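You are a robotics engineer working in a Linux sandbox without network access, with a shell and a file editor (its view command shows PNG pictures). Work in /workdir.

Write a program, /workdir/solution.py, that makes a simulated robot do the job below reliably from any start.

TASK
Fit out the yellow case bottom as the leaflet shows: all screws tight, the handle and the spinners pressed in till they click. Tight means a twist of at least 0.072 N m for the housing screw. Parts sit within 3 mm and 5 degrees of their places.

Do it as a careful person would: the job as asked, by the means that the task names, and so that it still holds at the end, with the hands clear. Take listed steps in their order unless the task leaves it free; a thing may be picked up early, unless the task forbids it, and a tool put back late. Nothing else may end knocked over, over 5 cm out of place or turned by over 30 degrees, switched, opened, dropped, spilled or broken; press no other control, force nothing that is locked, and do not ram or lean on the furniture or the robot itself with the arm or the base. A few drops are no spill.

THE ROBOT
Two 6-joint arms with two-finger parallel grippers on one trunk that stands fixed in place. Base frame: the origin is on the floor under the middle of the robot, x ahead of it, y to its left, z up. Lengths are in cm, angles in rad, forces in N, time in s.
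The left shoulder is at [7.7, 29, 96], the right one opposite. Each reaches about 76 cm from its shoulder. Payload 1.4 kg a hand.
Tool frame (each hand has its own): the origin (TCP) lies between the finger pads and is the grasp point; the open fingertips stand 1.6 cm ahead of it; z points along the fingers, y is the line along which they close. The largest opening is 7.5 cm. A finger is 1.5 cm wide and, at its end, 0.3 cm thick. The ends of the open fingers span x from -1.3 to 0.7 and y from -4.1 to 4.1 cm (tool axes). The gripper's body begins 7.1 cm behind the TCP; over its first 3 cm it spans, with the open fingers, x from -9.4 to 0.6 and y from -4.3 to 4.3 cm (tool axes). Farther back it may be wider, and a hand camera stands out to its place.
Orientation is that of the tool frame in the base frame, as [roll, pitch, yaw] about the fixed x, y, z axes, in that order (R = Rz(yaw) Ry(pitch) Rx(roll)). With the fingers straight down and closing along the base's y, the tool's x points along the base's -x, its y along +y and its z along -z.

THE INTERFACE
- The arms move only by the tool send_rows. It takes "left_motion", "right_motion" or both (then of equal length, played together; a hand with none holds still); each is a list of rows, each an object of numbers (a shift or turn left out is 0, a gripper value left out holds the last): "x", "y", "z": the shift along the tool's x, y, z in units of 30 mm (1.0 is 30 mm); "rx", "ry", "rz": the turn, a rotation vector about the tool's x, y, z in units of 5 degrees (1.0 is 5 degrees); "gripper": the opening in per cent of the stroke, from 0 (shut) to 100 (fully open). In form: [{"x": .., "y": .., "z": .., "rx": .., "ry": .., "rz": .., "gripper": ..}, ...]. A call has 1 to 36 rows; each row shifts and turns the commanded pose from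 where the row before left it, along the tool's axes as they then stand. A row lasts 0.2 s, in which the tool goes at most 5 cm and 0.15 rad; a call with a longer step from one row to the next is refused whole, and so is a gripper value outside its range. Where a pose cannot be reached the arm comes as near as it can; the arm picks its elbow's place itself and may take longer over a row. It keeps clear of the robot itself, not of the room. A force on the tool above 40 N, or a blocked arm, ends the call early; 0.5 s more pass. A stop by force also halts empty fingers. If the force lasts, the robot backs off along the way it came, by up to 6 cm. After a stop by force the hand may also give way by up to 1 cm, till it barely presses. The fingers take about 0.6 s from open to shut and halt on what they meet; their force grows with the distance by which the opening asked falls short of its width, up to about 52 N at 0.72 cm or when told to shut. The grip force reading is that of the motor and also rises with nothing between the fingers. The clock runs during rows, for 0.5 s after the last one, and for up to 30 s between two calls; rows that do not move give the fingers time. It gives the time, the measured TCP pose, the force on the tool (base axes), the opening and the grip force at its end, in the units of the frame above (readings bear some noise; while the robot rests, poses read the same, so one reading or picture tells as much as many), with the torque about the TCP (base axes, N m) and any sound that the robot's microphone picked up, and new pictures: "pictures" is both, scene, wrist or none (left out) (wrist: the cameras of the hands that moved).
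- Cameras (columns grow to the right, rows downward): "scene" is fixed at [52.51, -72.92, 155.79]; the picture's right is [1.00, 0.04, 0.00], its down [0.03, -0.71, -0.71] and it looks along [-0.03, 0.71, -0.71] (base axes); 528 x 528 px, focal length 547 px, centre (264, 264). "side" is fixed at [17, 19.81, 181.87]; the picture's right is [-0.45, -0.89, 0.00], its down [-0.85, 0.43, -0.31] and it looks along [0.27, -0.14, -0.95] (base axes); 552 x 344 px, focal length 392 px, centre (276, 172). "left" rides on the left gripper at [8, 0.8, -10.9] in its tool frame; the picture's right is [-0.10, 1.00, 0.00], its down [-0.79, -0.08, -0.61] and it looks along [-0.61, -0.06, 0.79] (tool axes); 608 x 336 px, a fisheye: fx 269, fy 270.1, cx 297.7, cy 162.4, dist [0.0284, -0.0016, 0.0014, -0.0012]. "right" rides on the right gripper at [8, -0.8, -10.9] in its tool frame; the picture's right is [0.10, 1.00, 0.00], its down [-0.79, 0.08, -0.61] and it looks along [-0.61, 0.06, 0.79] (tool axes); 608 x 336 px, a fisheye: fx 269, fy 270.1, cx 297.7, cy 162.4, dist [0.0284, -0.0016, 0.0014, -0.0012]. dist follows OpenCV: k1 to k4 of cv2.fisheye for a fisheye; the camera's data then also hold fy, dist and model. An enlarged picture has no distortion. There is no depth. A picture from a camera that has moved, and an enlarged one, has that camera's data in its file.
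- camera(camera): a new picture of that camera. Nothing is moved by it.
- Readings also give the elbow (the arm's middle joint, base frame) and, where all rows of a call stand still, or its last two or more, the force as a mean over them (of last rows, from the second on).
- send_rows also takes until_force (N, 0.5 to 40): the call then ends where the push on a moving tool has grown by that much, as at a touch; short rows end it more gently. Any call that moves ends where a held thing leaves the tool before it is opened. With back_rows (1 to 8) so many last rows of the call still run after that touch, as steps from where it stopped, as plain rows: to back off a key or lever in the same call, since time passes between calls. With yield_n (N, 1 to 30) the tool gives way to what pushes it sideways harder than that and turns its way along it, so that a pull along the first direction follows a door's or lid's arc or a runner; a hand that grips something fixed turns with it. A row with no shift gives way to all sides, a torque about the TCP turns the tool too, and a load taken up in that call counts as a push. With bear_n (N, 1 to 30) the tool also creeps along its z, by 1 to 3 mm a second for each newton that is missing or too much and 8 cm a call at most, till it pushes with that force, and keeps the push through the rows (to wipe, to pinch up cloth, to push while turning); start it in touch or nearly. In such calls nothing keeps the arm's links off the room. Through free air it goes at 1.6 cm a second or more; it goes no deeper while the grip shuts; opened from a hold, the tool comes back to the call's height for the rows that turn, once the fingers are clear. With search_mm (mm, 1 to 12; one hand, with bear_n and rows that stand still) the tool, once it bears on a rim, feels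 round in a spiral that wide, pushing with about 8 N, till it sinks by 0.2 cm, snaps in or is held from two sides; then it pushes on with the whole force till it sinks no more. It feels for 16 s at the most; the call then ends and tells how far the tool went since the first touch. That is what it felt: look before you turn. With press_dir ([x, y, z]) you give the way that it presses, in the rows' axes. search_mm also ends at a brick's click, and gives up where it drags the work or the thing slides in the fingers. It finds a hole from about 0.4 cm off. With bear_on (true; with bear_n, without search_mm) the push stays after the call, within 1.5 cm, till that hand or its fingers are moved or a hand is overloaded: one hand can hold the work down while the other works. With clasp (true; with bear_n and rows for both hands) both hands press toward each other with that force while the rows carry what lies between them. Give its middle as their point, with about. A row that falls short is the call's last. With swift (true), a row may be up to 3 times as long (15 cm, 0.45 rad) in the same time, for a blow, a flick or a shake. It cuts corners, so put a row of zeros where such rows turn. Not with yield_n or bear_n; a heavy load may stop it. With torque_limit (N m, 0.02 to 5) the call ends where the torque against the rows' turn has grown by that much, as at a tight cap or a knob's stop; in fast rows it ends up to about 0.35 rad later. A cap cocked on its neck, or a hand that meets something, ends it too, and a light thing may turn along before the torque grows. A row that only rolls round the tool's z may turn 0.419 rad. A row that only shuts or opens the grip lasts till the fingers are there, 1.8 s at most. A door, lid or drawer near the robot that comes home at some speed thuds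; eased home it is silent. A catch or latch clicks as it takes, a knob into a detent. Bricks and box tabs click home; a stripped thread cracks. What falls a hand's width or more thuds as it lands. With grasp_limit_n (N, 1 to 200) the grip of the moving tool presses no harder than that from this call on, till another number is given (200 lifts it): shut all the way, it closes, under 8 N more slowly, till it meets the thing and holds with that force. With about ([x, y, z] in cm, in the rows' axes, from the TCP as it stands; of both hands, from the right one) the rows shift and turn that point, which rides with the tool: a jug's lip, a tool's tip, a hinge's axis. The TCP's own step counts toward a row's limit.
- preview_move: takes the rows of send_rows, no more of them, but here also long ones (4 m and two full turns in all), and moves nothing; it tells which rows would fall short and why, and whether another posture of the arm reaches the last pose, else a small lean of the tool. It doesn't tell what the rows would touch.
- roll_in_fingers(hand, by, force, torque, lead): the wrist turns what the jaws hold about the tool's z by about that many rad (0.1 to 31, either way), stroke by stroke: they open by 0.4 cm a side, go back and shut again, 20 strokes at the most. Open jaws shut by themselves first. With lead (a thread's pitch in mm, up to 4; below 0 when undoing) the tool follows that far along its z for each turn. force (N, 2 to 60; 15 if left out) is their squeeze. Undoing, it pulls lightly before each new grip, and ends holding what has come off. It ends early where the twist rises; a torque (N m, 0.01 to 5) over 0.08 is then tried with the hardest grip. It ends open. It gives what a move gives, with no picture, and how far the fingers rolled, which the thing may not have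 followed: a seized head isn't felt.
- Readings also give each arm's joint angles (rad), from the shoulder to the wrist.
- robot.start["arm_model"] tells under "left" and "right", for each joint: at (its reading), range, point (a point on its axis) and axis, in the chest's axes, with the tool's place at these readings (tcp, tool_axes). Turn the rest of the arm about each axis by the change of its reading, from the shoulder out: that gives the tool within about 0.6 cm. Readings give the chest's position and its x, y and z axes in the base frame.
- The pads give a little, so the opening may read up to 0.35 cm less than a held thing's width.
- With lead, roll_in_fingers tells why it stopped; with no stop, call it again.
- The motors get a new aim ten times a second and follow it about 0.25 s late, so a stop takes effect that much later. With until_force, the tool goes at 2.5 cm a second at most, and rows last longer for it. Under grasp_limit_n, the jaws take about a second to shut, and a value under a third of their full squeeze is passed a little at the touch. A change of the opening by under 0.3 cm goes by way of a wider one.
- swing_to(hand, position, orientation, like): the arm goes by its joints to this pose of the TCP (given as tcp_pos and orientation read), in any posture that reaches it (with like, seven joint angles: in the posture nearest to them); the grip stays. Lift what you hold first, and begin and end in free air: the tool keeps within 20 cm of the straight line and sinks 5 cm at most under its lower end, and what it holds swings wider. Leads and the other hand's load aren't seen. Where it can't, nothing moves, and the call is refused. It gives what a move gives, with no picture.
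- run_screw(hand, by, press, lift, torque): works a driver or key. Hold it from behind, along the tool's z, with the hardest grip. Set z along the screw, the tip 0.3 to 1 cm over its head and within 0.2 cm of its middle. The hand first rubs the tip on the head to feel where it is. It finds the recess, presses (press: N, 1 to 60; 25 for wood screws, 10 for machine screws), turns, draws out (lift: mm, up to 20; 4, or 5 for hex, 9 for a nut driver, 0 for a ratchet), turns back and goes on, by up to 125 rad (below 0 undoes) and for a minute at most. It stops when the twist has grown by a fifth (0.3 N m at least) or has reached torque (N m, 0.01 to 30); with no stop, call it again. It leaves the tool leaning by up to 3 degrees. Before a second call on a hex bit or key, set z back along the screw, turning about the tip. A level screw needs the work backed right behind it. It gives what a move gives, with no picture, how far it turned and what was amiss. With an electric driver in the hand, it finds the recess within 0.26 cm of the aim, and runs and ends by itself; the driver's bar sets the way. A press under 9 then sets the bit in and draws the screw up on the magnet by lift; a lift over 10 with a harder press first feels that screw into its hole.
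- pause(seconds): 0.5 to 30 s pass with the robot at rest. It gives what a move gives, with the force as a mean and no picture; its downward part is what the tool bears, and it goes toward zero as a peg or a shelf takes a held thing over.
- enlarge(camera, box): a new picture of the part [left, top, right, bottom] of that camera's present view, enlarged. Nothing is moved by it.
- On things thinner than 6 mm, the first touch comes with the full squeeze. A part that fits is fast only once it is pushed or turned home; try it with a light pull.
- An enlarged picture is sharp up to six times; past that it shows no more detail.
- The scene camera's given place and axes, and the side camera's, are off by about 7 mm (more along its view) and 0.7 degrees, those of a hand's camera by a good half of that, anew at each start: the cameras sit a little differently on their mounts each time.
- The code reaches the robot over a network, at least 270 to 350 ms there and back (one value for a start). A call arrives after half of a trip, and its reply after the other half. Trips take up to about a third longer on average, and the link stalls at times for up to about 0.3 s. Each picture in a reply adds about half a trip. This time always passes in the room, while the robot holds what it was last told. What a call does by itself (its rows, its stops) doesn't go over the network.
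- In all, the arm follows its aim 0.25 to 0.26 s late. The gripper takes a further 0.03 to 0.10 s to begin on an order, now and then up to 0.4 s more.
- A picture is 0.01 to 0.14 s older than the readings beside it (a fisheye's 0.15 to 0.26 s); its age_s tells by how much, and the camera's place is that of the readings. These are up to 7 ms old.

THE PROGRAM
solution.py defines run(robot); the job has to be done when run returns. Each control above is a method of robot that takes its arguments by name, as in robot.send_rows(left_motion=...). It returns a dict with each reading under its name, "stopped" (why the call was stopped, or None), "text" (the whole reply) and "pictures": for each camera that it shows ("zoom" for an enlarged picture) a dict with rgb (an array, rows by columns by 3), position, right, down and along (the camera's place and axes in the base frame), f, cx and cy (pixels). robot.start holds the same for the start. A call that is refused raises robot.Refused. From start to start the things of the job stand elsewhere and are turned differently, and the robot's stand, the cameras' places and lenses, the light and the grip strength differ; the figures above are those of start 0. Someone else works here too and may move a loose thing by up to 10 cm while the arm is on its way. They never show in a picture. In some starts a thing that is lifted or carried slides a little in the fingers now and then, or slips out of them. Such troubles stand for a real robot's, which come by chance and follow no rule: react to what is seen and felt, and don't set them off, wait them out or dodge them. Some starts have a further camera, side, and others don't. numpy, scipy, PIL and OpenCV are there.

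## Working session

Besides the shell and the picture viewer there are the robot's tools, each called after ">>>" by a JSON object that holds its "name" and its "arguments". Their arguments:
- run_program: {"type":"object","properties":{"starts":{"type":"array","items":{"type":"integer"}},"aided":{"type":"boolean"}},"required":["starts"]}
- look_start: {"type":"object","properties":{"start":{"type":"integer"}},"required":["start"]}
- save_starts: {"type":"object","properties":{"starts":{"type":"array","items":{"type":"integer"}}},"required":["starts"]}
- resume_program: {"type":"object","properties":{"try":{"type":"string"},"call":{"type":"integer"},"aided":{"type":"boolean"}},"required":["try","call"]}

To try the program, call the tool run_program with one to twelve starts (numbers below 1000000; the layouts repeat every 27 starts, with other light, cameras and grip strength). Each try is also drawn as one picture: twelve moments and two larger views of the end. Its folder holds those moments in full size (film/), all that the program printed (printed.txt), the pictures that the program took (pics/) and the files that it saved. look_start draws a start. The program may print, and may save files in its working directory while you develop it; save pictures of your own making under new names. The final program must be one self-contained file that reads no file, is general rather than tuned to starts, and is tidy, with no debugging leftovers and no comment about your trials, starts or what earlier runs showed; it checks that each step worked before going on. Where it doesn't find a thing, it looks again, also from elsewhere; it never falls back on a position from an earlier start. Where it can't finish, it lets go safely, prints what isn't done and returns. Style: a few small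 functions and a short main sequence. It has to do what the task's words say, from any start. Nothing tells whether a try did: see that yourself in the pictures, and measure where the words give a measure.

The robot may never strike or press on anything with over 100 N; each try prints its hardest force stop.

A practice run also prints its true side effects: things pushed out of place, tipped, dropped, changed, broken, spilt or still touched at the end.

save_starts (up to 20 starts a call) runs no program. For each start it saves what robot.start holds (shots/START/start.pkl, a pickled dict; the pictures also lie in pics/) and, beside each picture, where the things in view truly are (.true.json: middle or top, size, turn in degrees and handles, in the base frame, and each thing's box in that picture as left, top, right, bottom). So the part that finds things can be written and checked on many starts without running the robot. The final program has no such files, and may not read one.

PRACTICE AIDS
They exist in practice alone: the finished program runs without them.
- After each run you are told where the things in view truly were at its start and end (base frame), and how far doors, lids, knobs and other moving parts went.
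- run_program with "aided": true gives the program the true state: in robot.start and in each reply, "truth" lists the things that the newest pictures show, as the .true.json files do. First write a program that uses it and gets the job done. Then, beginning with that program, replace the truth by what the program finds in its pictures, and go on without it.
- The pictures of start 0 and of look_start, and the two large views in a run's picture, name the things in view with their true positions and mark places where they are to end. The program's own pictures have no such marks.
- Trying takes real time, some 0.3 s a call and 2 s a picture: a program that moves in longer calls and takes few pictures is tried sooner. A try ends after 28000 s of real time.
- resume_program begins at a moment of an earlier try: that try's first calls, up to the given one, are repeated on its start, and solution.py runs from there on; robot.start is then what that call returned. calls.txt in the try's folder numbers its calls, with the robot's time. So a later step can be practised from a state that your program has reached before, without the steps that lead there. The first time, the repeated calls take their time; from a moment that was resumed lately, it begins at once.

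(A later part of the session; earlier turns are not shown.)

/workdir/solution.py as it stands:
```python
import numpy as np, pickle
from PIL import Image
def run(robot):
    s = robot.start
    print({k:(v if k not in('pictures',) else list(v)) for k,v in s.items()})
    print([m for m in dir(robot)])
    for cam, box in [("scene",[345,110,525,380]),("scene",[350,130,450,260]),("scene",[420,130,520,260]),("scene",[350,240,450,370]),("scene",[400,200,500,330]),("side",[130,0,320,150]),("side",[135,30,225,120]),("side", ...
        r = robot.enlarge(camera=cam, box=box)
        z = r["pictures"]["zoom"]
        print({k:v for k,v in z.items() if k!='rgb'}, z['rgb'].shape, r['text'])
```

View /tmp/a.png

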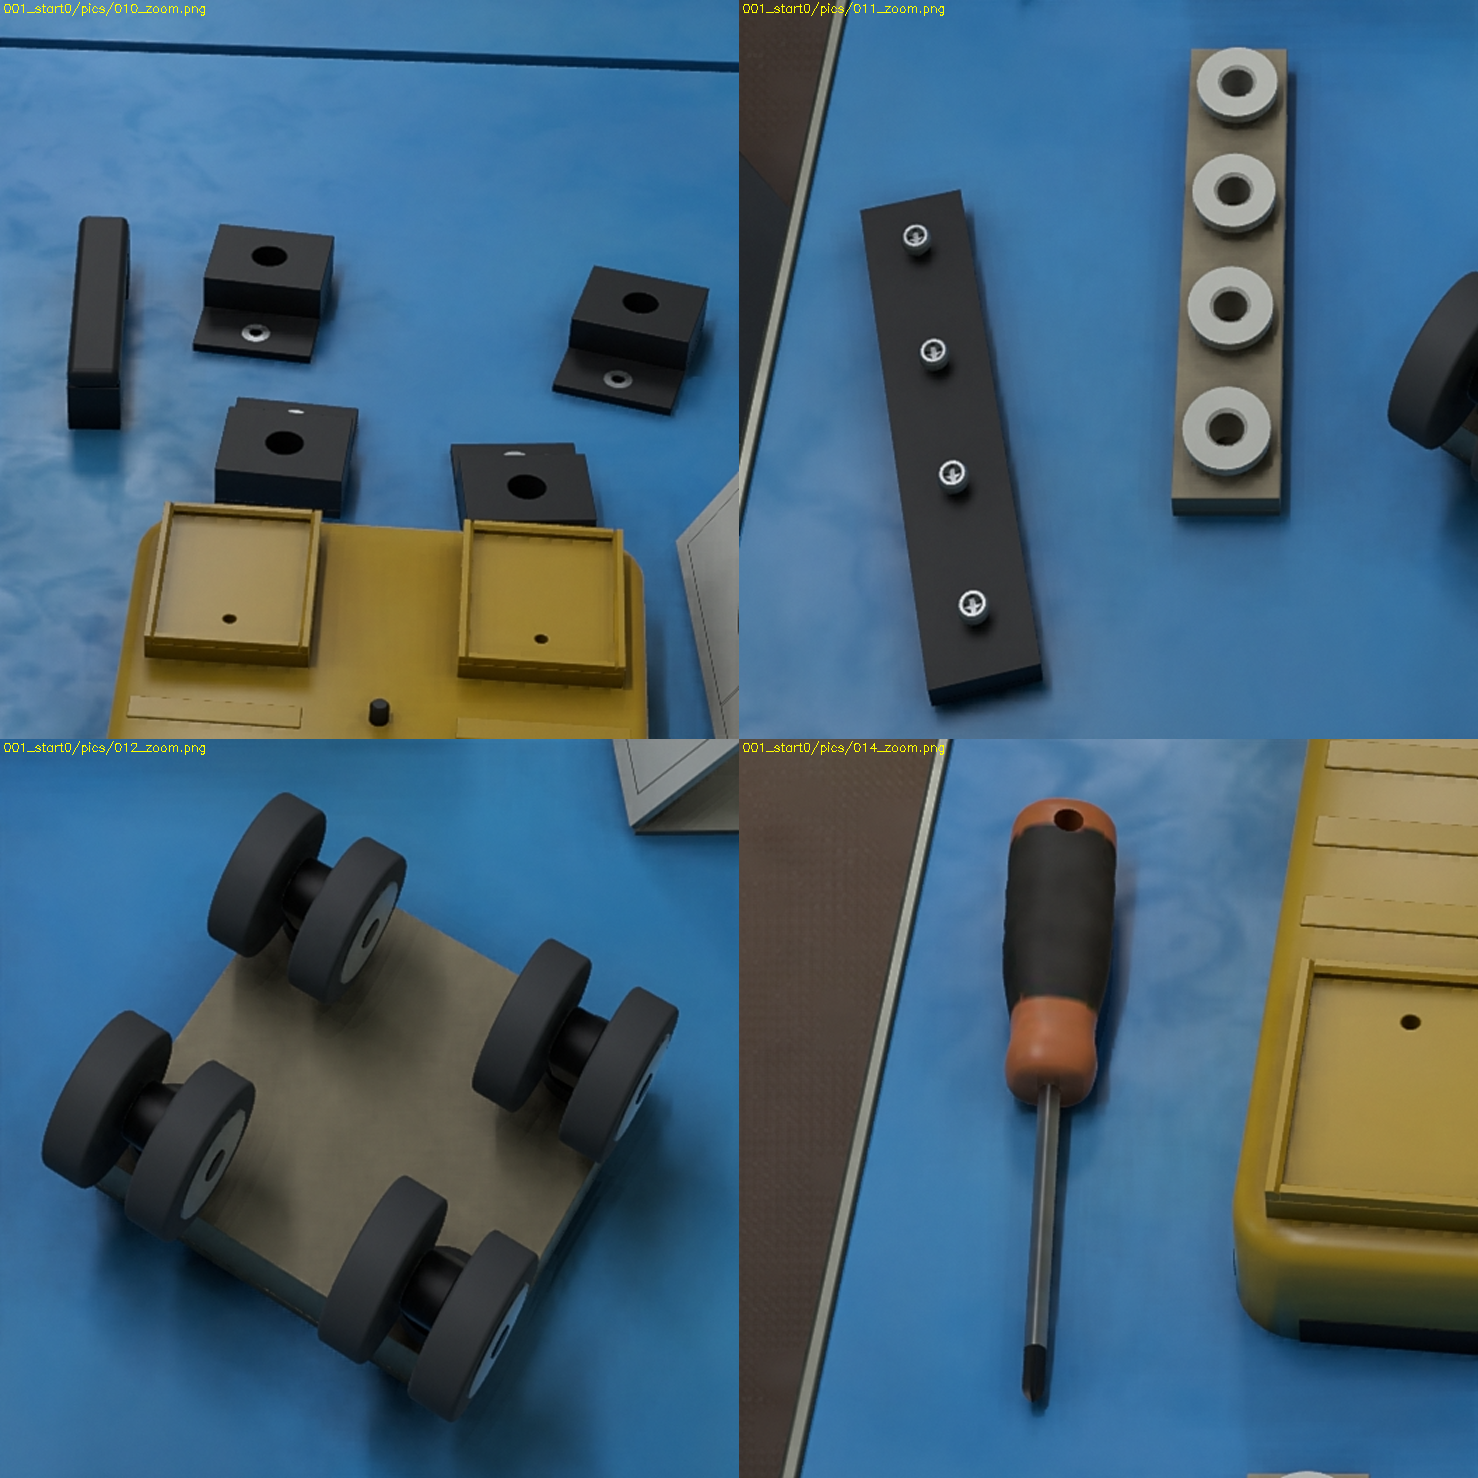

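View /tmp/b.png

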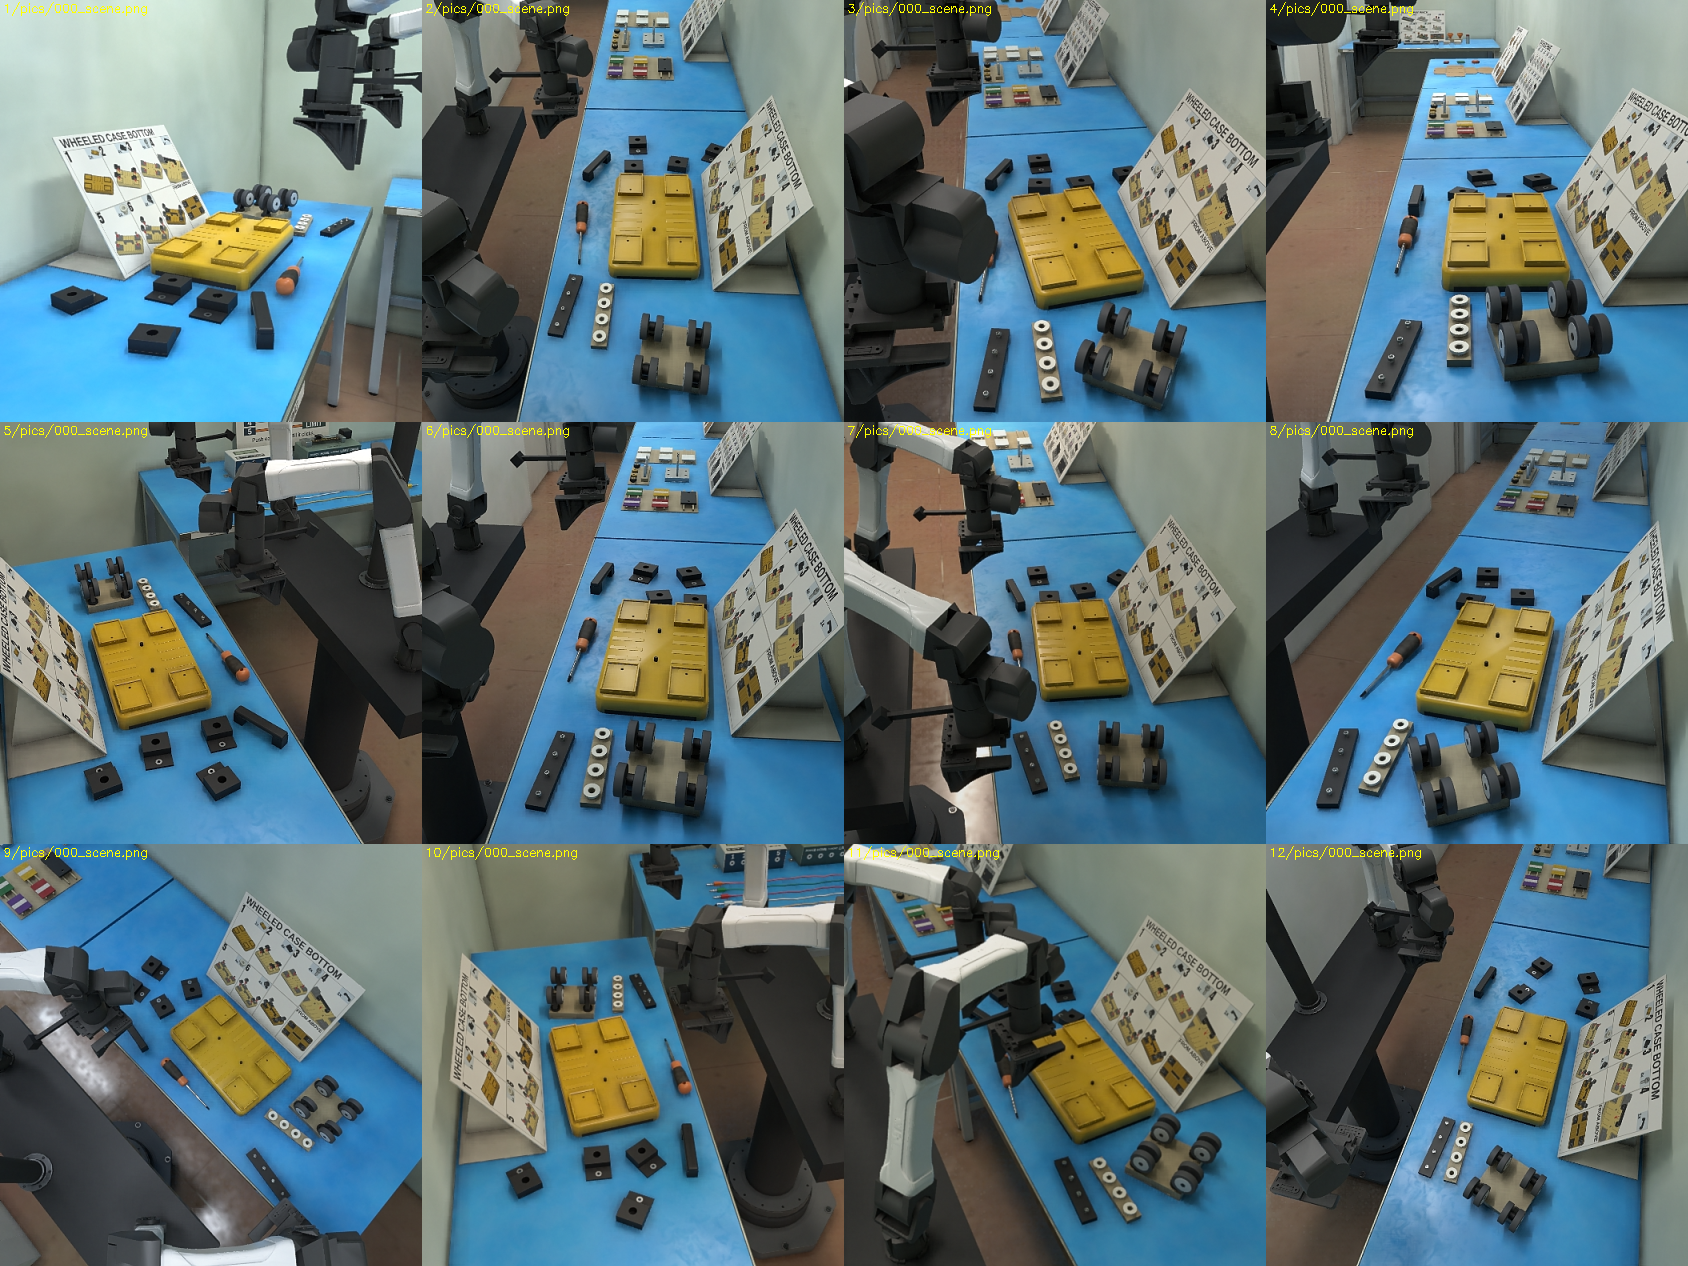

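>>> {"name": "save_starts", "arguments": {"starts": [14,15,16]}}

```text
shots/14: start.pkl, pics/000_scene.true.json, pics/000_right.true.json, pics/000_left.true.json, pics/000_side.true.json
shots/15: start.pkl, pics/000_scene.true.json, pics/000_right.true.json, pics/000_left.true.json, pics/000_side.true.json
shots/16: start.pkl, pics/000_scene.true.json, pics/000_right.true.json, pics/000_left.true.json, pics/000_side.true.json
```

```bash
cd /workdir; cat > t1.py <<'EOF'
import json,glob,pickle,numpy as np
for s in range(17):
    th={}
    for f in glob.glob(f'shots/{s}/pics/*.true.json'):
        for t in json.load(open(f))['things']:
            th[(t['name'],tuple(t['centre']))]=t
    st=pickle.load(open(f'shots/{s}/start.pkl','rb'))
    am=st['arm_model']
    print(s, 'L',st['left_tcp_pos'],'R',st['right_tcp_pos'],'chest',st['chest position'],'base',am['left']['point'][0],am['right']['point'][0], 'scene',st['pictures']['scene']['position'],st['pictures']['scene']['rgb'].shape[:2], st['pictures']['scene']['f'], 'side' in st['pictures'], st['pictures']['left']['f'],st['pictures']['left']['rgb'].shape[:2])
    names=sorted(set(k[0] for k in th))
    for n in names:
        if n in('swivel bush','housing screw'):
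            v=[t for k,t in th.items() if k[0]==n]
            print('    ',n[:8],len(v),np.mean([t['centre'] for t in v],0).round(1),v[0]['yaw'],end='')
        else: print('    ',n[:8],[(t['centre'][0],t['centre'][1],int(t['yaw'])) for k,t in th.items() if k[0]==n],end='')
    print()
EOF
python3 t1.py
```

```text
0 L [30.37, 13.5, 98.41] R [27.01, -45.21, 98.09] chest [0.01, 0.0, 95.99] base [6.0, 30.0, -4.09] [6.0, -30.0, -4.09] scene [ 52.51 -72.92 155.79] (528, 528) 546.6 True 269.0 (336, 608)
     case bot [(54.6, 3.3, -92)]     housing  4 [ 38.3 -32.   75.2] -73.0     swivel b 4 [ 46.4 -26.1  75.2] -87.0     twin spi [(59.4, -24.4, -121), (54.7, -32.1, -121), (67.1, -29.1, -121)]     wheel ho [(50.6, 28.9, -95), (49.1, 40.1, 83), (61.0, 26.5, -86), (66.4, 37.5, 74)]
1 L [31.28, 11.41, 98.38] R [26.66, -46.1, 101.66] chest [0.02, -0.02, 96.01] base [6.0, 30.0, -4.09] [6.0, -30.0, -4.09] scene [ 22.26  88.93 108.71] (528, 528) 556.6 True 269.0 (336, 608)
     case bot [(57.4, 1.7, -91)]     housing  4 [ 38.4 -28.4  75.2] -104.0     swivel b 4 [ 47.  -25.9  75.2] -86.0     twin spi [(56.9, -26.5, -107), (54.2, -35.1, -107), (65.5, -29.2, -107)]     wheel ho [(49.6, 27.5, -90), (53.4, 39.5, 103), (59.4, 25.0, -90), (71.5, 34.3, 77)]
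2 L [30.01, 13.86, 98.37] R [26.64, -46.03, 98.09] chest [-0.0, 0.0, 95.99] base [6.0, 30.0, -4.09] [6.0, -30.0, -4.09] scene [ 54.01 -77.09 153.17] (528, 528) 552.3 True 269.0 (336, 608)
     case bot [(56.5, 3.6, -90)]     grab han [(39.9, 27.6, -116)]     housing  2 [ 36.9 -25.1  75.2] -99.0     swivel b 4 [ 45.8 -23.5  75.2] -92.0     twin spi [(55.9, -29.4, -97), (54.8, -38.3, -97), (64.9, -30.6, -97), (63.7, -39.5, -97)]     wheel ho [(50.7, 28.7, -88), (51.7, 39.4, 94), (64.1, 30.8, -101), (75.4, 35.3, 61)]
3 L [30.18, 14.11, 101.57] R [26.75, -46.02, 98.12] chest [0.01, 0.01, 96.01] base [6.0, 30.0, -4.09] [6.0, -30.0, -4.09] scene [ 41.67 -84.71 139.23] (528, 528) 634.0 True 269.0 (336, 608)
     case bot [(55.2, 2.4, -83)]     housing  4 [ 38.6 -27.8  75.2] -101.0     swivel b 4 [ 47.  -27.2  75.2] -90.0     twin spi [(58.6, -25.0, -123), (53.7, -32.6, -123), (66.2, -29.8, -123)]     wheel ho [(51.7, 29.5, -98), (52.8, 40.4, 94), (62.0, 29.2, -84), (74.8, 30.0, 100)]
4 L [25.44, 47.12, 102.41] R [27.05, -45.21, 101.57] chest [-0.0, 0.01, 96.0] base [6.0, 30.0, -4.09] [6.0, -30.0, -4.09] scene [ 47.24 -92.95 120.27] (528, 528) 694.7 True 269.0 (336, 608)
     case bot [(56.1, 3.3, -93)]     housing  4 [ 39.2 -30.6  75.2] -101.0     swivel b 4 [ 47.6 -24.7  75.2] -91.0     twin spi [(53.7, -26.3, -83), (54.7, -35.3, -83), (62.6, -25.3, -83)]     wheel ho [(50.0, 30.6, -120), (54.3, 41.8, 105), (59.8, 26.6, -93), (68.6, 37.4, 113)]
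5 L [31.27, 11.51, 98.44] R [25.85, -46.65, 98.08] chest [-0.01, -0.02, 96.0] base [6.0, 30.0, -4.09] [6.0, -30.0, -4.09] scene [ 76.74 103.76 163.31] (528, 528) 725.3 True 269.0 (336, 608)
     case bot [(56.1, 1.2, -90)]     housing  4 [ 38.8 -18.5  75.2] -79.0     swivel b 4 [ 47.9 -29.1  75.2] -89.0     twin spi [(54.5, -30.0, -89), (54.8, -39.0, -89), (63.5, -29.8, -89)]     wheel ho [(47.5, 26.5, -93), (51.5, 37.1, 102), (60.8, 26.6, -97), (72.3, 29.7, 96)]
6 L [33.5, 21.02, 98.34] R [26.99, -45.22, 98.17] chest [0.01, 0.0, 95.99] base [6.0, 30.0, -4.09] [6.0, -30.0, -4.09] scene [ 57.02 -81.87 141.01] (528, 528) 634.4 True 269.0 (336, 608)
     case bot [(54.7, 2.8, -92)]     housing  4 [ 38.9 -28.   75.2] -96.0     swivel b 4 [ 46.3 -26.8  75.2] -90.0     twin spi [(53.3, -24.4, -96), (52.3, -33.3, -96), (62.2, -25.3, -96)]     wheel ho [(53.9, 28.2, -78), (49.3, 39.7, 71), (63.0, 27.0, -90), (62.0, 38.6, 112)]
7 L [30.35, 13.72, 98.4] R [26.55, -46.01, 98.12] chest [0.03, 0.0, 96.01] base [6.0, 30.0, -4.09] [6.0, -30.0, -4.09] scene [  31.65 -105.93  171.99] (528, 528) 725.3 True 269.0 (336, 608)
     case bot [(56.7, 4.1, -94)]     cross sc [(41.5, 2.5, -89)]     grab han [(44.0, 29.8, -80)]     screw ra [(40.1, -29.2, -82)]     swivel b 4 [ 47.4 -27.3  75.2] -85.0     twin spi [(57.0, -28.3, -104), (54.7, -37.0, -104), (65.7, -30.6, -104), (63.4, -39.3, -104)]     wheel ho [(53.6, 28.4, -96), (51.9, 39.5, 92), (63.9, 30.8, -83), (76.6, 33.6, 126)]
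8 L [30.89, 12.22, 98.47] R [26.47, -46.53, 98.68] chest [-0.02, 0.01, 96.0] base [6.0, 30.0, -4.09] [6.0, -30.0, -4.09] scene [ 74.35 -82.79 138.72] (528, 528) 660.6 True 269.0 (336, 608)
     case bot [(56.9, 1.0, -90)]     housing  4 [ 39.3 -31.   75.2] -76.0     swivel b 4 [ 46.  -27.   75.2] -90.0     twin spi [(53.1, -29.3, -59), (57.8, -36.9, -59), (60.8, -24.6, -59)]     wheel ho [(46.5, 24.4, -90), (47.8, 36.3, 101), (57.9, 29.9, -79), (76.2, 28.8, 114)]
9 L [25.49, 9.33, 101.41] R [23.59, -49.24, 98.14] chest [0.01, -0.02, 96.0] base [6.0, 30.0, -4.09] [6.0, -30.0, -4.09] scene [ 23.07 -30.95 180.  ] (528, 528) 457.8 True 269.0 (336, 608)
     case bot [(54.6, -9.5, -95)]     cross sc [(38.5, -7.3, -91)]     grab han [(38.1, 15.5, -99)]     screw ra [(37.1, -41.5, -99)]     swivel b 4 [ 50.5 -37.5  75.2] -84.0     twin spi [(57.1, -36.1, -92), (56.8, -45.1, -92), (66.1, -36.4, -92), (65.8, -45.4, -92)]     wheel ho [(50.9, 17.1, -103), (48.7, 27.2, 101), (62.1, 15.2, -120), (58.5, 28.8, 102)]
10 L [30.53, 14.04, 98.37] R [26.62, -45.93, 98.16] chest [0.01, -0.0, 96.01] base [6.0, 30.0, -4.09] [6.0, -30.0, -4.09] scene [ 61.91  99.75 178.65] (528, 528) 708.0 True 269.0 (336, 608)
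     case bot [(55.1, 2.1, -84)]     housing  4 [ 39.  -29.9  75.2] -81.0     swivel b 4 [ 46.3 -29.4  75.2] -98.0     twin spi [(55.5, -23.7, -100), (53.9, -32.6, -100), (64.4, -25.4, -100)]     wheel ho [(48.4, 28.6, -59), (52.7, 40.3, 59), (59.0, 28.2, -92), (75.0, 29.4, 111)]
11 L [30.47, 13.27, 98.38] R [31.76, -10.17, 98.36] chest [-0.01, -0.0, 96.02] base [6.0, 30.0, -4.09] [6.0, -30.0, -4.09] scene [  6.33 -85.55 171.66] (528, 528) 725.3 True 269.0 (336, 608)
     case bot [(55.0, 2.2, -89)]     housing  3 [ 39.2 -26.9  75.2] -95.0     swivel b 4 [ 46.5 -28.2  75.2] -90.0     twin spi [(53.7, -27.1, -60), (58.3, -34.8, -60), (61.5, -22.5, -60), (66.0, -30.3, -60)]     wheel ho [(51.5, 30.8, -61), (51.1, 42.2, 105), (62.9, 25.6, -67), (67.1, 37.0, 80)]
12 L [24.97, 10.37, 100.76] R [26.88, -45.6, 102.39] chest [-0.0, 0.02, 96.0] base [6.0, 30.0, -4.09] [6.0, -30.0, -4.09] scene [ 60.31 -60.55 168.72] (528, 528) 494.3 True 269.0 (336, 608)
     case bot [(55.2, 2.3, -93)]     cross sc [(38.2, 4.6, -82)]     grab han [(38.0, 30.4, -101)]     housing  1 [ 39.9 -32.7  75.2] -95.0     swivel b 4 [ 46.  -26.6  75.2] -89.0     twin spi [(56.4, -27.5, -110), (53.2, -36.0, -110), (64.8, -30.6, -110), (61.7, -39.1, -110)]     wheel ho [(50.5, 29.6, -121), (53.7, 42.0, 58), (71.5, 28.7, -102), (70.9, 39.1, 115)]
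13 L [30.59, 13.72, 98.35] R [27.03, -45.25, 100.62] chest [-0.0, 0.0, 95.99] base [6.0, 30.0, -4.09] [6.0, -30.0, -4.09] scene [ 56.86 -84.16 141.99] (528, 528) 665.6 True 269.0 (336, 608)
     case bot [(55.7, 1.4, -92)]     housing  4 [ 37.7 -26.8  75.2] -97.0     swivel b 4 [ 46.8 -25.5  75.2] -88.0     twin spi [(56.6, -21.9, -112), (53.3, -30.3, -112), (65.0, -25.3, -112)]     wheel ho [(54.9, 27.5, -84), (49.3, 38.5, 126), (67.1, 28.6, -89), (68.3, 37.8, 92)]
14 L [30.92, 12.98, 98.37] R [26.82, -45.39, 101.58] chest [-0.0, 0.01, 96.01] base [6.0, 30.0, -4.09] [6.0, -30.0, -4.09] scene [ 69.46 -82.84 195.68] (528, 528) 697.6 True 269.0 (336, 608)
     case bot [(54.7, 2.1, -85)]     housing  3 [ 36.9 -21.7  75.2] -90.0     swivel b 4 [ 45.5 -28.5  75.2] -76.0     twin spi [(53.5, -30.5, -75), (55.9, -39.2, -75), (62.1, -28.1, -75), (64.5, -36.8, -75)]     wheel ho [(55.2, 27.0, -89), (53.3, 42.2, 88), (64.9, 29.6, -69), (68.5, 41.7, 70)]
15 L [33.76, 20.24, 98.38] R [26.82, -45.68, 98.13] chest [0.02, 0.01, 96.0] base [6.0, 30.0, -4.09] [6.0, -30.0, -4.09] scene [ 45.64 -82.66 147.99] (528, 528) 583.5 True 269.0 (336, 608)
     case bot [(54.6, -0.3, -91)]     housing  4 [ 35.5 -18.5  75.2] -89.0     swivel b 4 [ 47.8 -31.7  75.2] -68.0     twin spi [(56.3, -26.2, -92), (56.0, -35.2, -92), (65.3, -26.5, -92)]     wheel ho [(49.8, 28.2, -56), (47.8, 40.8, 89), (61.1, 27.3, -105), (68.6, 41.1, 115)]
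16 L [29.81, 14.81, 98.36] R [26.96, -45.76, 98.19] chest [-0.01, 0.01, 95.99] base [6.0, 30.0, -4.09] [6.0, -30.0, -4.09] scene [ 64.1  -65.51 165.79] (528, 528) 536.5 True 269.0 (336, 608)
     bush rac [(45.9, -30.1, -96)]     case bot [(54.4, 2.6, -90)]     cross sc [(37.0, 2.3, -98)]     grab han [(42.8, 36.2, -91)]     swivel b 4 [ 45.9 -30.1  75.2] -96.0     twin spi [(55.9, -27.1, -97), (54.7, -36.0, -97), (64.8, -28.3, -97), (63.6, -37.2, -97)]     wheel ho [(51.7, 25.5, -84), (49.4, 37.4, 80), (60.4, 30.1, -110), (69.1, 41.2, 54)]
```

```bash
cd /workdir; cat > kin.py <<'EOF'
import numpy as np, pickle
from scipy.spatial.transform import Rotation as Rot
st=pickle.load(open('/workdir/shots/0/start.pkl','rb'))
AM=st['arm_model']
def fk(hand,q,allp=False):
    m=AM[hand]; R=np.eye(3); t=np.zeros(3); pts=[]
    for i in range(7):
        a=np.array(m['axis'][i]); p=np.array(m['point'][i])
        pts.append(R@p+t+[0,0,96])
        if not a.any(): continue
        Ri=Rot.from_rotvec(a/np.linalg.norm(a)*(q[i]-m['at'][i])).as_matrix()
        t=t+R@(p-Ri@p); R=R@Ri
    P=R@np.array(m['tcp'])+t+[0,0,96]; RR=R@np.array(m['tool_axes']).T
    return (P,RR,pts) if allp else (P,RR)
def ik(hand,p,R,q0=None):
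    from scipy.optimize import least_squares
    m=AM[hand]; idx=[0,1,3,4,5,6]
    lo=np.array([m['range'][i][0] for i in idx]); hi=np.array([m['range'][i][1] for i in idx])
    def f(x):
        q=np.zeros(7); q[idx]=x; P,RR=fk(hand,q)
        return np.r_[P-p,20*Rot.from_matrix(RR@R.T).as_rotvec()]
    x0=np.array(m['at'])[idx] if q0 is None else np.array(q0)[idx]
    r=least_squares(f,np.clip(x0,lo+1e-3,hi-1e-3),bounds=(lo,hi))
    q=np.zeros(7); q[idx]=r.x
    return q,np.linalg.norm(r.fun)
def tool(yaw,tilt):
    # yaw: heading of the hand (0 = camera toward the robot), tilt: fingers lean forward
    return Rot.from_euler('z',yaw,degrees=True).as_matrix()@Rot.from_euler('y',-tilt,degrees=True).as_matrix()@np.diag([-1,1,-1.])
if __name__=='__main__':
    print(tool(0,30).round(2))
    for z in (75.5,80,85):
      for d in (35,40,45,50,55,60,65,70):
        out=[]
        for tilt in range(0,70,5):
            q,e=ik('left',np.array([6+d,30,z]),tool(0,tilt))
            if e<0.05: out.append((tilt,round(q[3],2),round(q[4],2)))
        print(z,d,[(a,float(b),float(c)) for a,b,c in out[:4]])
EOF
python3 kin.py
```

```text
[[-0.87  0.    0.5 ]
 [ 0.    1.    0.  ]
 [-0.5   0.   -0.87]]
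75.5 35 [(0, 1.75, 0.65), (5, 1.87, 0.51), (10, 1.98, 0.38), (15, 2.08, 0.24)]
75.5 40 [(0, 1.45, 0.8), (5, 1.58, 0.65), (10, 1.71, 0.5), (15, 1.83, 0.36)]
75.5 45 [(0, 1.04, 0.99), (5, 1.23, 0.82), (10, 1.39, 0.66), (15, 1.53, 0.5)]
75.5 50 [(5, 0.67, 1.1), (10, 0.96, 0.87), (15, 1.17, 0.68), (20, 1.34, 0.5)]
75.5 55 [(15, 0.51, 1.01), (20, 0.88, 0.73), (25, 1.1, 0.52), (30, 1.28, 0.33)]
75.5 60 [(30, 0.77, 0.59), (35, 1.01, 0.36), (40, 1.19, 0.16), (45, 1.33, -0.02)]
75.5 65 [(40, 0.57, 0.48), (45, 0.87, 0.22), (50, 1.05, 0.01), (55, 1.19, -0.18)]
75.5 70 [(55, 0.57, 0.14), (60, 0.8, -0.1), (65, 0.94, -0.29)]
80 35 [(0, 1.71, 0.78), (5, 1.83, 0.66), (10, 1.93, 0.53), (15, 2.04, 0.4)]
80 40 [(0, 1.4, 0.92), (5, 1.54, 0.78), (10, 1.67, 0.64), (15, 1.79, 0.5)]
80 45 [(0, 0.99, 1.12), (5, 1.18, 0.94), (10, 1.34, 0.78), (15, 1.49, 0.63)]
80 50 [(5, 0.56, 1.24), (10, 0.89, 0.99), (15, 1.11, 0.8), (20, 1.29, 0.62)]
80 55 [(20, 0.81, 0.86), (25, 1.05, 0.64), (30, 1.24, 0.45), (35, 1.39, 0.27)]
80 60 [(30, 0.7, 0.71), (35, 0.97, 0.47), (40, 1.16, 0.27), (45, 1.32, 0.09)]
80 65 [(40, 0.5, 0.6), (45, 0.84, 0.32), (50, 1.05, 0.1), (55, 1.2, -0.09)]
80 70 [(55, 0.59, 0.22), (60, 0.83, -0.02), (65, 0.98, -0.22)]
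85 35 [(0, 1.63, 0.95), (5, 1.74, 0.83), (10, 1.85, 0.71), (15, 1.96, 0.59)]
85 40 [(0, 1.31, 1.08), (5, 1.45, 0.94), (10, 1.58, 0.81), (15, 1.7, 0.67)]
85 45 [(0, 0.86, 1.28), (5, 1.07, 1.1), (10, 1.25, 0.94), (15, 1.4, 0.79)]
85 50 [(10, 0.74, 1.17), (15, 1.0, 0.96), (20, 1.2, 0.78), (25, 1.36, 0.61)]
85 55 [(20, 0.63, 1.04), (25, 0.94, 0.8), (30, 1.15, 0.6), (35, 1.32, 0.42)]
85 60 [(30, 0.49, 0.92), (35, 0.87, 0.63), (40, 1.09, 0.42), (45, 1.26, 0.23)]
85 65 [(45, 0.75, 0.47), (50, 0.99, 0.24), (55, 1.16, 0.04), (60, 1.29, -0.15)]
85 70 [(55, 0.49, 0.37), (60, 0.8, 0.09), (65, 0.98, -0.11)]
```

```bash
cd /workdir; cat > lib0.py <<'EOF'
import numpy as np, pickle, time
from scipy.spatial.transform import Rotation as Rot
np.set_printoptions(precision=2,suppress=True,linewidth=200)
def tool(yaw,tilt):
    return Rot.from_euler('z',yaw,degrees=True).as_matrix()@Rot.from_euler('y',-tilt,degrees=True).as_matrix()@np.diag([-1,1,-1.])
class B:
    def __init__(s,robot):
        s.r=robot; s.last=dict(robot.start); s.log=[]
    def call(s,name,**k):
        r=getattr(s.r,name)(**k)
        s.last.update({a:b for a,b in r.items()})
        s.log.append((name,k,r))
        return r
    def pose(s,h):
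        return np.array(s.last[h+'_tcp_pos']),Rot.from_euler('xyz',s.last[h+'_orientation']).as_matrix()
    def rows(s,h,p,R,step=3.,rstep=0.12,grip=None,p0=None,R0=None):
        if p0 is None: p0,R0=s.pose(h)
        rv=Rot.from_matrix(R0.T@R).as_rotvec(); d=np.array(p)-p0
        n=int(max(1,np.ceil(np.linalg.norm(d)/step),np.ceil(np.linalg.norm(rv)/rstep)))
        out=[]
        for i in range(n):
            Ri=R0@Rot.from_rotvec(rv*i/n).as_matrix(); v=Ri.T@d/n/3; w=np.degrees(rv/n)/5
            out.append(dict(x=v[0],y=v[1],z=v[2],rx=w[0],ry=w[1],rz=w[2]))
            if grip is not None: out[-1]['gripper']=grip
        return [{a:float(b) for a,b in o.items()} for o in out]
    def move(s,h,p,R,step=3.,rstep=0.12,grip=None,show=True,**k):
        rows=s.rows(h,p,R,step,rstep,grip)
        for i in range(0,len(rows),36):
            r=s.call('send_rows',**{h+'_motion':rows[i:i+36]},**k)
        if show:
            P,RR=s.pose(h)
            print('move',h,np.array(p,float),'err',P-p,np.degrees(Rot.from_matrix(RR@R.T).as_rotvec()),'F',r[h+'_contact_force'],'T',r[h+'_ft_torque'],'w',r[h+'_width'],r['t'],r['stopped'])
        return r
    def save(s,name='log.pkl'):
        pickle.dump(s.log,open(name,'wb'))
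EOF
cat > e1.py <<'EOF'
def run(robot):
    b=B(robot); t0=time.time()
    for i in range(3):
        r=b.call('send_rows',left_motion=[{}]); print(r['left_tcp_pos'],r['left_orientation'],r['t'])
    print(r['text'])
    b.move('left',[45,30,92],tool(0,0))
    b.move('left',[45,30,92],tool(0,0))
    r=b.move('left',[45,30,92],tool(0,0),pictures='both')
    print(r['text'])
    for ax in 'xyz':
      for sg in (1,-1):
        for i in range(8):
            r=b.call('send_rows',left_motion=[{ax:sg*0.1/3}]); print(ax,sg,r['left_tcp_pos'],r['left_orientation'],r['left_contact_force'],r['left_joint angles'])
    print('time',time.time()-t0)
    b.call('camera',camera='left')
    b.call('enlarge',camera='left',box=[200,60,400,200])
    b.move('left',[44,29,84],tool(0,0),pictures='wrist')
    b.call('enlarge',camera='left',box=[200,60,400,260])
    b.move('left',[45,15,92],tool(0,10))
    b.move('left',[45,15,86],tool(0,10),pictures='wrist')
    b.call('enlarge',camera='left',box=[150,60,450,260])
    b.move('left',[50,5,90],tool(-20,30),pictures='both',grip=0)
    b.call('enlarge',camera='left',box=[200,60,400,260])
    b.move('right',[38,-30,90],tool(0,0))
    b.move('right',[38,-30,82],tool(0,0),pictures='both')
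    b.call('enlarge',camera='right',box=[200,60,400,260])
    print('time',time.time()-t0)
    b.save()
EOF
cat lib0.py e1.py > solution.py
```

```text
(no output)
```

>>> {"name": "run_program", "arguments": {"starts": [0], "aided": true}}

```text
start 0: the program ran to its end; ended at 70 s after 66 calls; force stops 0; side effects: none; picture: runs/004_start0/film.png
truly, at the start (base frame, cm): case bottom middle [54.6, 3.3, 76.6], turned -92.0 degrees; swivel bush middle [46.1, -20.1, 75.2], turned -87.0 degrees; swivel bush middle [46.3, -24.1, 75.2], turned -87.0 degrees; wheel housing middle [50.6, 28.9, 75.1], turned -95.0 degrees; wheel housing middle [49.1, 40.1, 75.1], turned 83.0 degrees; swivel bush middle [46.5, -28.1, 75.2], turned -87.0 degrees; wheel housing middle [61.0, 26.5, 75.1], turned -86.0 degrees; swivel bush middle [46.8, -32.1, 75.2], turned -87.0 degrees; wheel housing middle [66.4, 37.5, 75.1], turned 74.0 degrees; housing screw middle [36.6, -26.3, 75.2], turned -73.0 degrees; twin spinner middle [59.4, -24.4, 78.3], turned -121.0 degrees; housing screw middle [37.7, -30.1, 75.2], turned -73.0 degrees; twin spinner middle [54.7, -32.1, 78.3], turned -121.0 degrees; housing screw middle [38.9, -33.9, 75.2], turned -73.0 degrees; twin spinner middle [67.1, -29.1, 78.3], turned -121.0 degrees; housing screw middle [40.0, -37.8, 75.2], turned -73.0 degrees
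truly, at the end (base frame, cm): case bottom middle [54.6, 3.3, 76.6], turned -92.0 degrees; swivel bush middle [46.1, -20.1, 75.2], turned -87.0 degrees; swivel bush middle [46.3, -24.1, 75.2], turned -87.0 degrees; wheel housing middle [50.6, 28.9, 75.1], turned -95.0 degrees; wheel housing middle [49.1, 40.1, 75.1], turned 83.0 degrees; swivel bush middle [46.5, -28.1, 75.2], turned -87.0 degrees; wheel housing middle [61.0, 26.5, 75.1], turned -86.0 degrees; swivel bush middle [46.8, -32.1, 75.2], turned -87.0 degrees; wheel housing middle [66.4, 37.5, 75.1], turned 74.0 degrees; housing screw middle [36.6, -26.3, 75.2], turned -73.0 degrees; twin spinner middle [59.4, -24.4, 78.3], turned -121.0 degrees; housing screw middle [37.7, -30.1, 75.2], turned -73.0 degrees; twin spinner middle [54.7, -32.1, 78.3], turned -121.0 degrees; housing screw middle [38.9, -33.9, 75.2], turned -73.0 degrees; twin spinner middle [67.1, -29.1, 78.3], turned -121.0 degrees; housing screw middle [40.0, -37.8, 75.2], turned -73.0 degrees
, 92.05] [3.14, -0.003, -3.138] [-0.7, 0.2, -0.3] [-0.012, 0.668, 0.0, 1.169, 1.307, 1.573, -0.009]
z 1 [45.1, 30.53, 92.04] [3.14, -0.003, -3.138] [-0.2, 0.8, 0.0] [-0.012, 0.668, 0.0, 1.169, 1.307, 1.573, -0.009]
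z 1 [45.15, 30.52, 92.0] [3.14, -0.002, -3.138] [-0.2, 0.3, -1.1] [-0.012, 0.668, 0.0, 1.169, 1.306, 1.573, -0.009]
z 1 [45.16, 30.5, 91.88] [3.14, -0.002, -3.138] [0.8, -0.5, 1.5] [-0.012, 0.668, 0.0, 1.175, 1.3, 1.573, -0.009]
z 1 [45.17, 30.49, 91.86] [3.14, 0.0, -3.138] [0.4, -0.6, 0.3] [-0.012, 0.668, 0.0, 1.175, 1.299, 1.573, -0.009]
z 1 [45.17, 30.52, 91.73] [3.14, 0.0, -3.138] [0.1, 1.1, 0.8] [-0.012, 0.668, 0.0, 1.178, 1.295, 1.573, -0.009]
z 1 [45.15, 30.5, 91.67] [3.14, 0.0, -3.138] [0.1, 0.6, 1.0] [-0.012, 0.668, 0.0, 1.182, 1.292, 1.573, -0.009]
z -1 [45.14, 30.49, 91.67] [3.14, 0.0, -3.138] [-0.4, 0.6, -0.5] [-0.01, 0.668, 0.0, 1.182, 1.292, 1.573, -0.009]
z -1 [45.13, 30.48, 91.67] [3.14, 0.0, -3.138] [0.4, 0.2, 0.1] [-0.01, 0.668, 0.0, 1.182, 1.292, 1.573, -0.009]
z -1 [45.12, 30.48, 91.67] [3.14, -0.002, -3.138] [-0.4, 0.3, -0.1] [-0.01, 0.668, 0.0, 1.182, 1.292, 1.573, -0.009]
z -1 [45.12, 30.48, 91.66] [3.14, -0.002, -3.14] [-1.0, 0.7, 0.9] [-0.01, 0.668, 0.0, 1.182, 1.292, 1.573, -0.009]
z -1 [45.05, 30.46, 91.69] [3.14, -0.005, -3.14] [-1.8, 0.3, 0.4] [-0.01, 0.668, 0.0, 1.182, 1.295, 1.573, -0.009]
z -1 [45.01, 30.45, 91.71] [3.14, -0.008, -3.14] [-0.9, -0.3, -1.5] [-0.01, 0.668, 0.0, 1.182, 1.297, 1.573, -0.009]
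z -1 [45.01, 30.46, 91.7] [3.14, -0.009, -3.14] [-0.6, -0.3, -0.6] [-0.01, 0.668, 0.0, 1.182, 1.299, 1.573, -0.009]
z -1 [44.9, 30.46, 91.8] [3.14, -0.012, -3.14] [-2.6, 0.8, -1.1] [-0.01, 0.67, 0.0, 1.178, 1.306, 1.573, -0.009]
time 51.48987579345703
move left [44. 29. 84.] err [ 0.5  -0.06  0.79] [-0.03 -0.8   0.09] F [0.1, 0.1, 0.4] T [0.02, 0.01, -0.01] w 7.52 58.2 None
move left [45. 15. 92.] err [-0.68  0.13 -1.53] [ 0.04  2.21 -0.2 ] F [-1.0, 1.2, -1.8] T [-0.04, -0.02, -0.02] w 7.52 60.8 None
move left [45. 15. 86.] err [ 0.69 -0.3   1.86] [-0.99 -1.92  0.01] F [1.7, -0.4, 2.1] T [0.0, 0.03, 0.0] w 7.52 62.1 None
move left [50.  5. 90.] err [-0.4   0.41 -0.87] [0.66 1.01 0.36] F [-1.6, 0.4, 0.1] T [-0.01, 0.05, 0.02] w 0.0 64.3 None
move right [ 38. -30.  90.] err [-0.36 -0.41  0.2 ] [-0.26  0.29  0.21] F [-2.8, -0.9, 0.3] T [-0.03, 0.03, 0.04] w 7.49 67.3 None
move right [ 38. -30.  82.] err [0.6  0.06 0.57] [-0.21 -1.09 -0.21] F [0.8, -0.3, -1.2] T [0.02, 0.09, 0.0] w 7.49 68.7 None
time 74.9109857082367
```

```bash
cd /workdir; cat runs/002*/printed.txt | cut -c1-220; ls runs/002*/ runs/002*/pics/*.png
```

```text
cat: 'runs/002*/printed.txt': No such file or directory
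ls: cannot access 'runs/002*/': No such file or directory
ls: cannot access 'runs/002*/pics/*.png': No such file or directory
```

```bash
cd /workdir; cat runs/004*/printed.txt | cut -c1-150 | head -75; ls runs/004*/ runs/004*/pics/*.png
```

```text
[30.38, 13.52, 98.41] [-3.131, 0.0, 3.136] 0.9
[30.38, 13.52, 98.41] [-3.131, 0.0, 3.136] 1.9
[30.38, 13.52, 98.41] [-3.131, 0.0, 3.136] 2.9
t: 2.9
left_tcp_pos: [30.38, 13.52, 98.41]
left_orientation: [-3.131, 0.0, 3.136]
left_contact_force: [-0.2, -0.8, -0.4]
left_mean force: [-0.01, 0.12, -0.2]
left_ft_torque: [0.01, 0.05, 0.0]
left_width: 7.52
left_grip_force: 0.2
left_joint angles: [0.517, 0.223, 0.0, 1.56, 1.353, 1.562, 0.511]
left_elbow: [12.85, 25.91, 121.55]
right_tcp_pos: [27.04, -45.2, 98.09]
right_orientation: [-3.124, -0.002, 3.138]
right_contact_force: [-0.7, -0.7, -0.2]
right_mean force: [-0.12, -0.3, -0.06]
right_ft_torque: [0.02, 0.03, -0.02]
right_width: 7.49
right_grip_force: 0.1
right_joint angles: [-0.531, 0.086, 0.0, 1.735, 1.316, 1.587, -0.527]
right_elbow: [9.69, -31.89, 122.15]
left joints allow a turn about the tool's z of: [2.618, -1.571]
chest position: [0.01, 0.0, 95.99]
chest axes: [[1.0, 0.0, 0.0], [0.0, 1.0, 0.0], [0.0, 0.0, 1.0]]
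move left [45. 30. 92.] err [-0.08 -0.28  0.07] [ 0.09 -0.29 -0.09] F [-3.5, -0.6, -1.9] T [-0.03, -0.02, 0.0] w 7.52 5.5 None
move left [45. 30. 92.] err [ 0.   -0.03  0.09] [ 0.09 -0.4  -0.09] F [-2.4, -0.6, -0.9] T [0.02, -0.02, -0.01] w 7.52 6.5 None
move left [45. 30. 92.] err [0.09 0.06 0.06] [ 0.09 -0.   -0.03] F [1.0, -0.2, -0.3] T [0.04, 0.01, 0.0] w 7.52 7.5 None
t: 7.5
left_tcp_pos: [45.09, 30.06, 92.06]
left_orientation: [3.14, 0.0, 3.141]
left_contact_force: [1.0, -0.2, -0.3]
left_ft_torque: [0.04, 0.01, 0.0]
left_width: 7.52
left_grip_force: 0.0
left_joint angles: [0.0, 0.665, 0.0, 1.173, 1.304, 1.573, -0.002]
left_elbow: [24.28, 29.97, 116.64]
right_tcp_pos: [27.04, -45.2, 98.09]
right_orientation: [-3.124, -0.002, 3.138]
right_contact_force: [1.2, -0.4, -0.3]
right_ft_torque: [0.03, -0.01, 0.0]
right_width: 7.49
right_grip_force: 0.1
right_joint angles: [-0.531, 0.086, 0.0, 1.735, 1.316, 1.587, -0.527]
right_elbow: [9.69, -31.89, 122.15]
left joints allow a turn about the tool's z of: [2.094, -2.094]
chest position: [0.01, 0.0, 95.99]
chest axes: [[1.0, 0.0, 0.0], [0.0, 1.0, 0.0], [0.0, 0.0, 1.0]]
x 1 [45.09, 30.08, 92.06] [3.14, 0.0, 3.141] [0.0, -0.7, 0.4] [-0.002, 0.665, 0.0, 1.173, 1.304, 1.573, -0.002]
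x 1 [45.07, 30.08, 92.06] [3.14, -0.002, 3.141] [-0.2, -0.1, 0.8] [-0.002, 0.665, 0.0, 1.173, 1.304, 1.573, -0.002]
x 1 [44.93, 30.09, 91.95] [3.14, -0.007, 3.142] [-0.2, -0.4, 0.0] [-0.002, 0.665, 0.0, 1.18, 1.304, 1.573, -0.002]
x 1 [44.81, 30.07, 91.83] [3.14, -0.012, 3.142] [2.1, 0.6, 0.0] [-0.002, 0.665, 0.0, 1.185, 1.304, 1.573, -0.002]
x 1 [44.65, 30.1, 91.63] [3.14, -0.019, 3.142] [2.2, -0.6, 1.5] [-0.002, 0.665, 0.0, 1.196, 1.3, 1.573, -0.002]
x 1 [44.64, 30.1, 91.64] [3.14, -0.019, 3.142] [1.6, -0.1, -0.3] [-0.002, 0.665, 0.0, 1.196, 1.3, 1.573, -0.002]
x 1 [44.46, 30.1, 91.42] [3.14, -0.024, 3.142] [3.1, 1.0, 0.5] [-0.002, 0.663, 0.0, 1.206, 1.297, 1.573, -0.002]
x 1 [44.24, 30.09, 91.38] [3.14, -0.028, -3.142] [1.6, 0.6, 0.7] [-0.002, 0.658, 0.0, 1.218, 1.293, 1.573, -0.002]
x -1 [44.27, 30.1, 91.33] [3.14, -0.026, -3.142] [1.7, -0.6, 0.1] [-0.002, 0.658, 0.0, 1.218, 1.292, 1.573, -0.002]
x -1 [44.27, 30.11, 91.35] [3.14, -0.026, -3.142] [0.4, 0.0, -0.3] [-0.002, 0.658, 0.0, 1.218, 1.293, 1.573, -0.002]
x -1 [44.27, 30.11, 91.35] [3.14, -0.028, 3.141] [-0.4, -0.8, -0.3] [-0.002, 0.658, 0.0, 1.216, 1.293, 1.573, -0.002]
x -1 [44.32, 30.13, 91.41] [3.14, -0.024, -3.141] [-1.5, 0.1, -1.2] [-0.003, 0.658, 0.0, 1.215, 1.293, 1.573, -0.002]
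x -1 [44.5, 30.11, 91.54] [3.14, -0.019, -3.14] [-1.0, -0.8, -0.1] [-0.003, 0.658, 0.0, 1.208, 1.293, 1.573, -0.002]
x -1 [44.81, 30.12, 91.84] [3.14, -0.007, -3.141] [-1.7, 0.2, -1.2] [-0.002, 0.66, 0.0, 1.192, 1.297, 1.573, -0.002]
x -1 [44.97, 30.14, 92.04] [3.14, -0.002, 3.141] [-2.4, -0.3, -1.3] [-0.003, 0.661, 0.0, 1.182, 1.302, 1.573, -0.003]
x -1 [44.98, 30.14, 92.04] [3.14, -0.002, 3.141] [-2.1, -0.4, -1.2] [-0.003, 0.661, 0.0, 1.182, 1.302, 1.573, -0.003]
y 1 [44.99, 30.15, 92.04] [3.14, -0.002, 3.141] [-1.9, -0.8, -0.6] [-0.003, 0.661, 0.0, 1.18, 1.302, 1.573, -0.003]
y 1 [45.01, 30.26, 92.04] [3.14, -0.002, 3.141] [-2.2, -0.7, -1.2] [-0.005, 0.663, 0.0, 1.176, 1.304, 1.573, -0.005]
y 1 [44.96, 30.46, 92.06] [3.14, -0.004, 3.141] [-1.2, 0.3, -0.6] [-0.01, 0.663, 0.0, 1.176, 1.306, 1.573, -0.01]
y 1 [44.98, 30.46, 92.04] [3.14, -0.004, 3.141] [-1.1, -0.9, -0.9] [-0.01, 0.663, 0.0, 1.176, 1.306, 1.573, -0.01]
y 1 [44.98, 30.58, 92.04] [3.14, -0.004, -3.14] [-2.0, 0.4, -0.5] [-0.014, 0.663, 0.0, 1.176, 1.306, 1.573, -0.012]
y 1 [45.0, 30.71, 92.06] [3.14, -0.004, -3.14] [-2.6, -0.7, -0.2] [-0.016, 0.663, 0.0, 1.176, 1.306, 1.573, -0.014]
y 1 [44.98, 30.81, 92.06] [3.14, -0.004, -3.14] [-3.4, -0.2, -1.0] [-0.017, 0.663, 0.0, 1.176, 1.306, 1.573, -0.017]
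y 1 [45.01, 30.89, 92.05] [3.14, -0.004, -3.14] [-1.6, -0.2, -0.2] [-0.019, 0.665, 0.0, 1.176, 1.304, 1.573, -0.019]
y -1 [45.0, 30.89, 92.06] [3.14, -0.004, -3.14] [-1.4, -1.4, -0.6] [-0.019, 0.663, 0.0, 1.176, 1.306, 1.573, -0.019]
y -1 [45.01, 30.84, 92.06] [3.14, -0.004, 3.141] [-0.7, -0.1, 0.5] [-0.019, 0.663, 0.0, 1.176, 1.306, 1.573, -0.017]
y -1 [45.02, 30.81, 92.05] [3.14, -0.002, 3.141] [-1.3, 0.4, 0.1] [-0.017, 0.663, 0.0, 1.176, 1.304, 1.573, -0.017]
runs/004_start0/pics/000_left.png
runs/004_start0/pics/000_right.png
runs/004_start0/pics/000_scene.png
runs/004_start0/pics/000_side.png
runs/004_start0/pics/007_left.png
runs/004_start0/pics/007_scene.png
runs/004_start0/pics/064_left.png
runs/004_start0/pics/065_zoom.png
runs/004_start0/pics/066_left.png
runs/004_start0/pics/067_zoom.png
runs/004_start0/pics/070_left.png
runs/004_start0/pics/071_zoom.png
runs/004_start0/pics/072_left.png
runs/004_start0/pics/072_scene.png
runs/004_start0/pics/073_zoom.png
runs/004_start0/pics/075_right.png
runs/004_start0/pics/075_scene.png
runs/004_start0/pics/076_zoom.png

runs/004_start0/:
calls.txt
film
film.png
log.pkl
pics
printed.txt
solution.py
```

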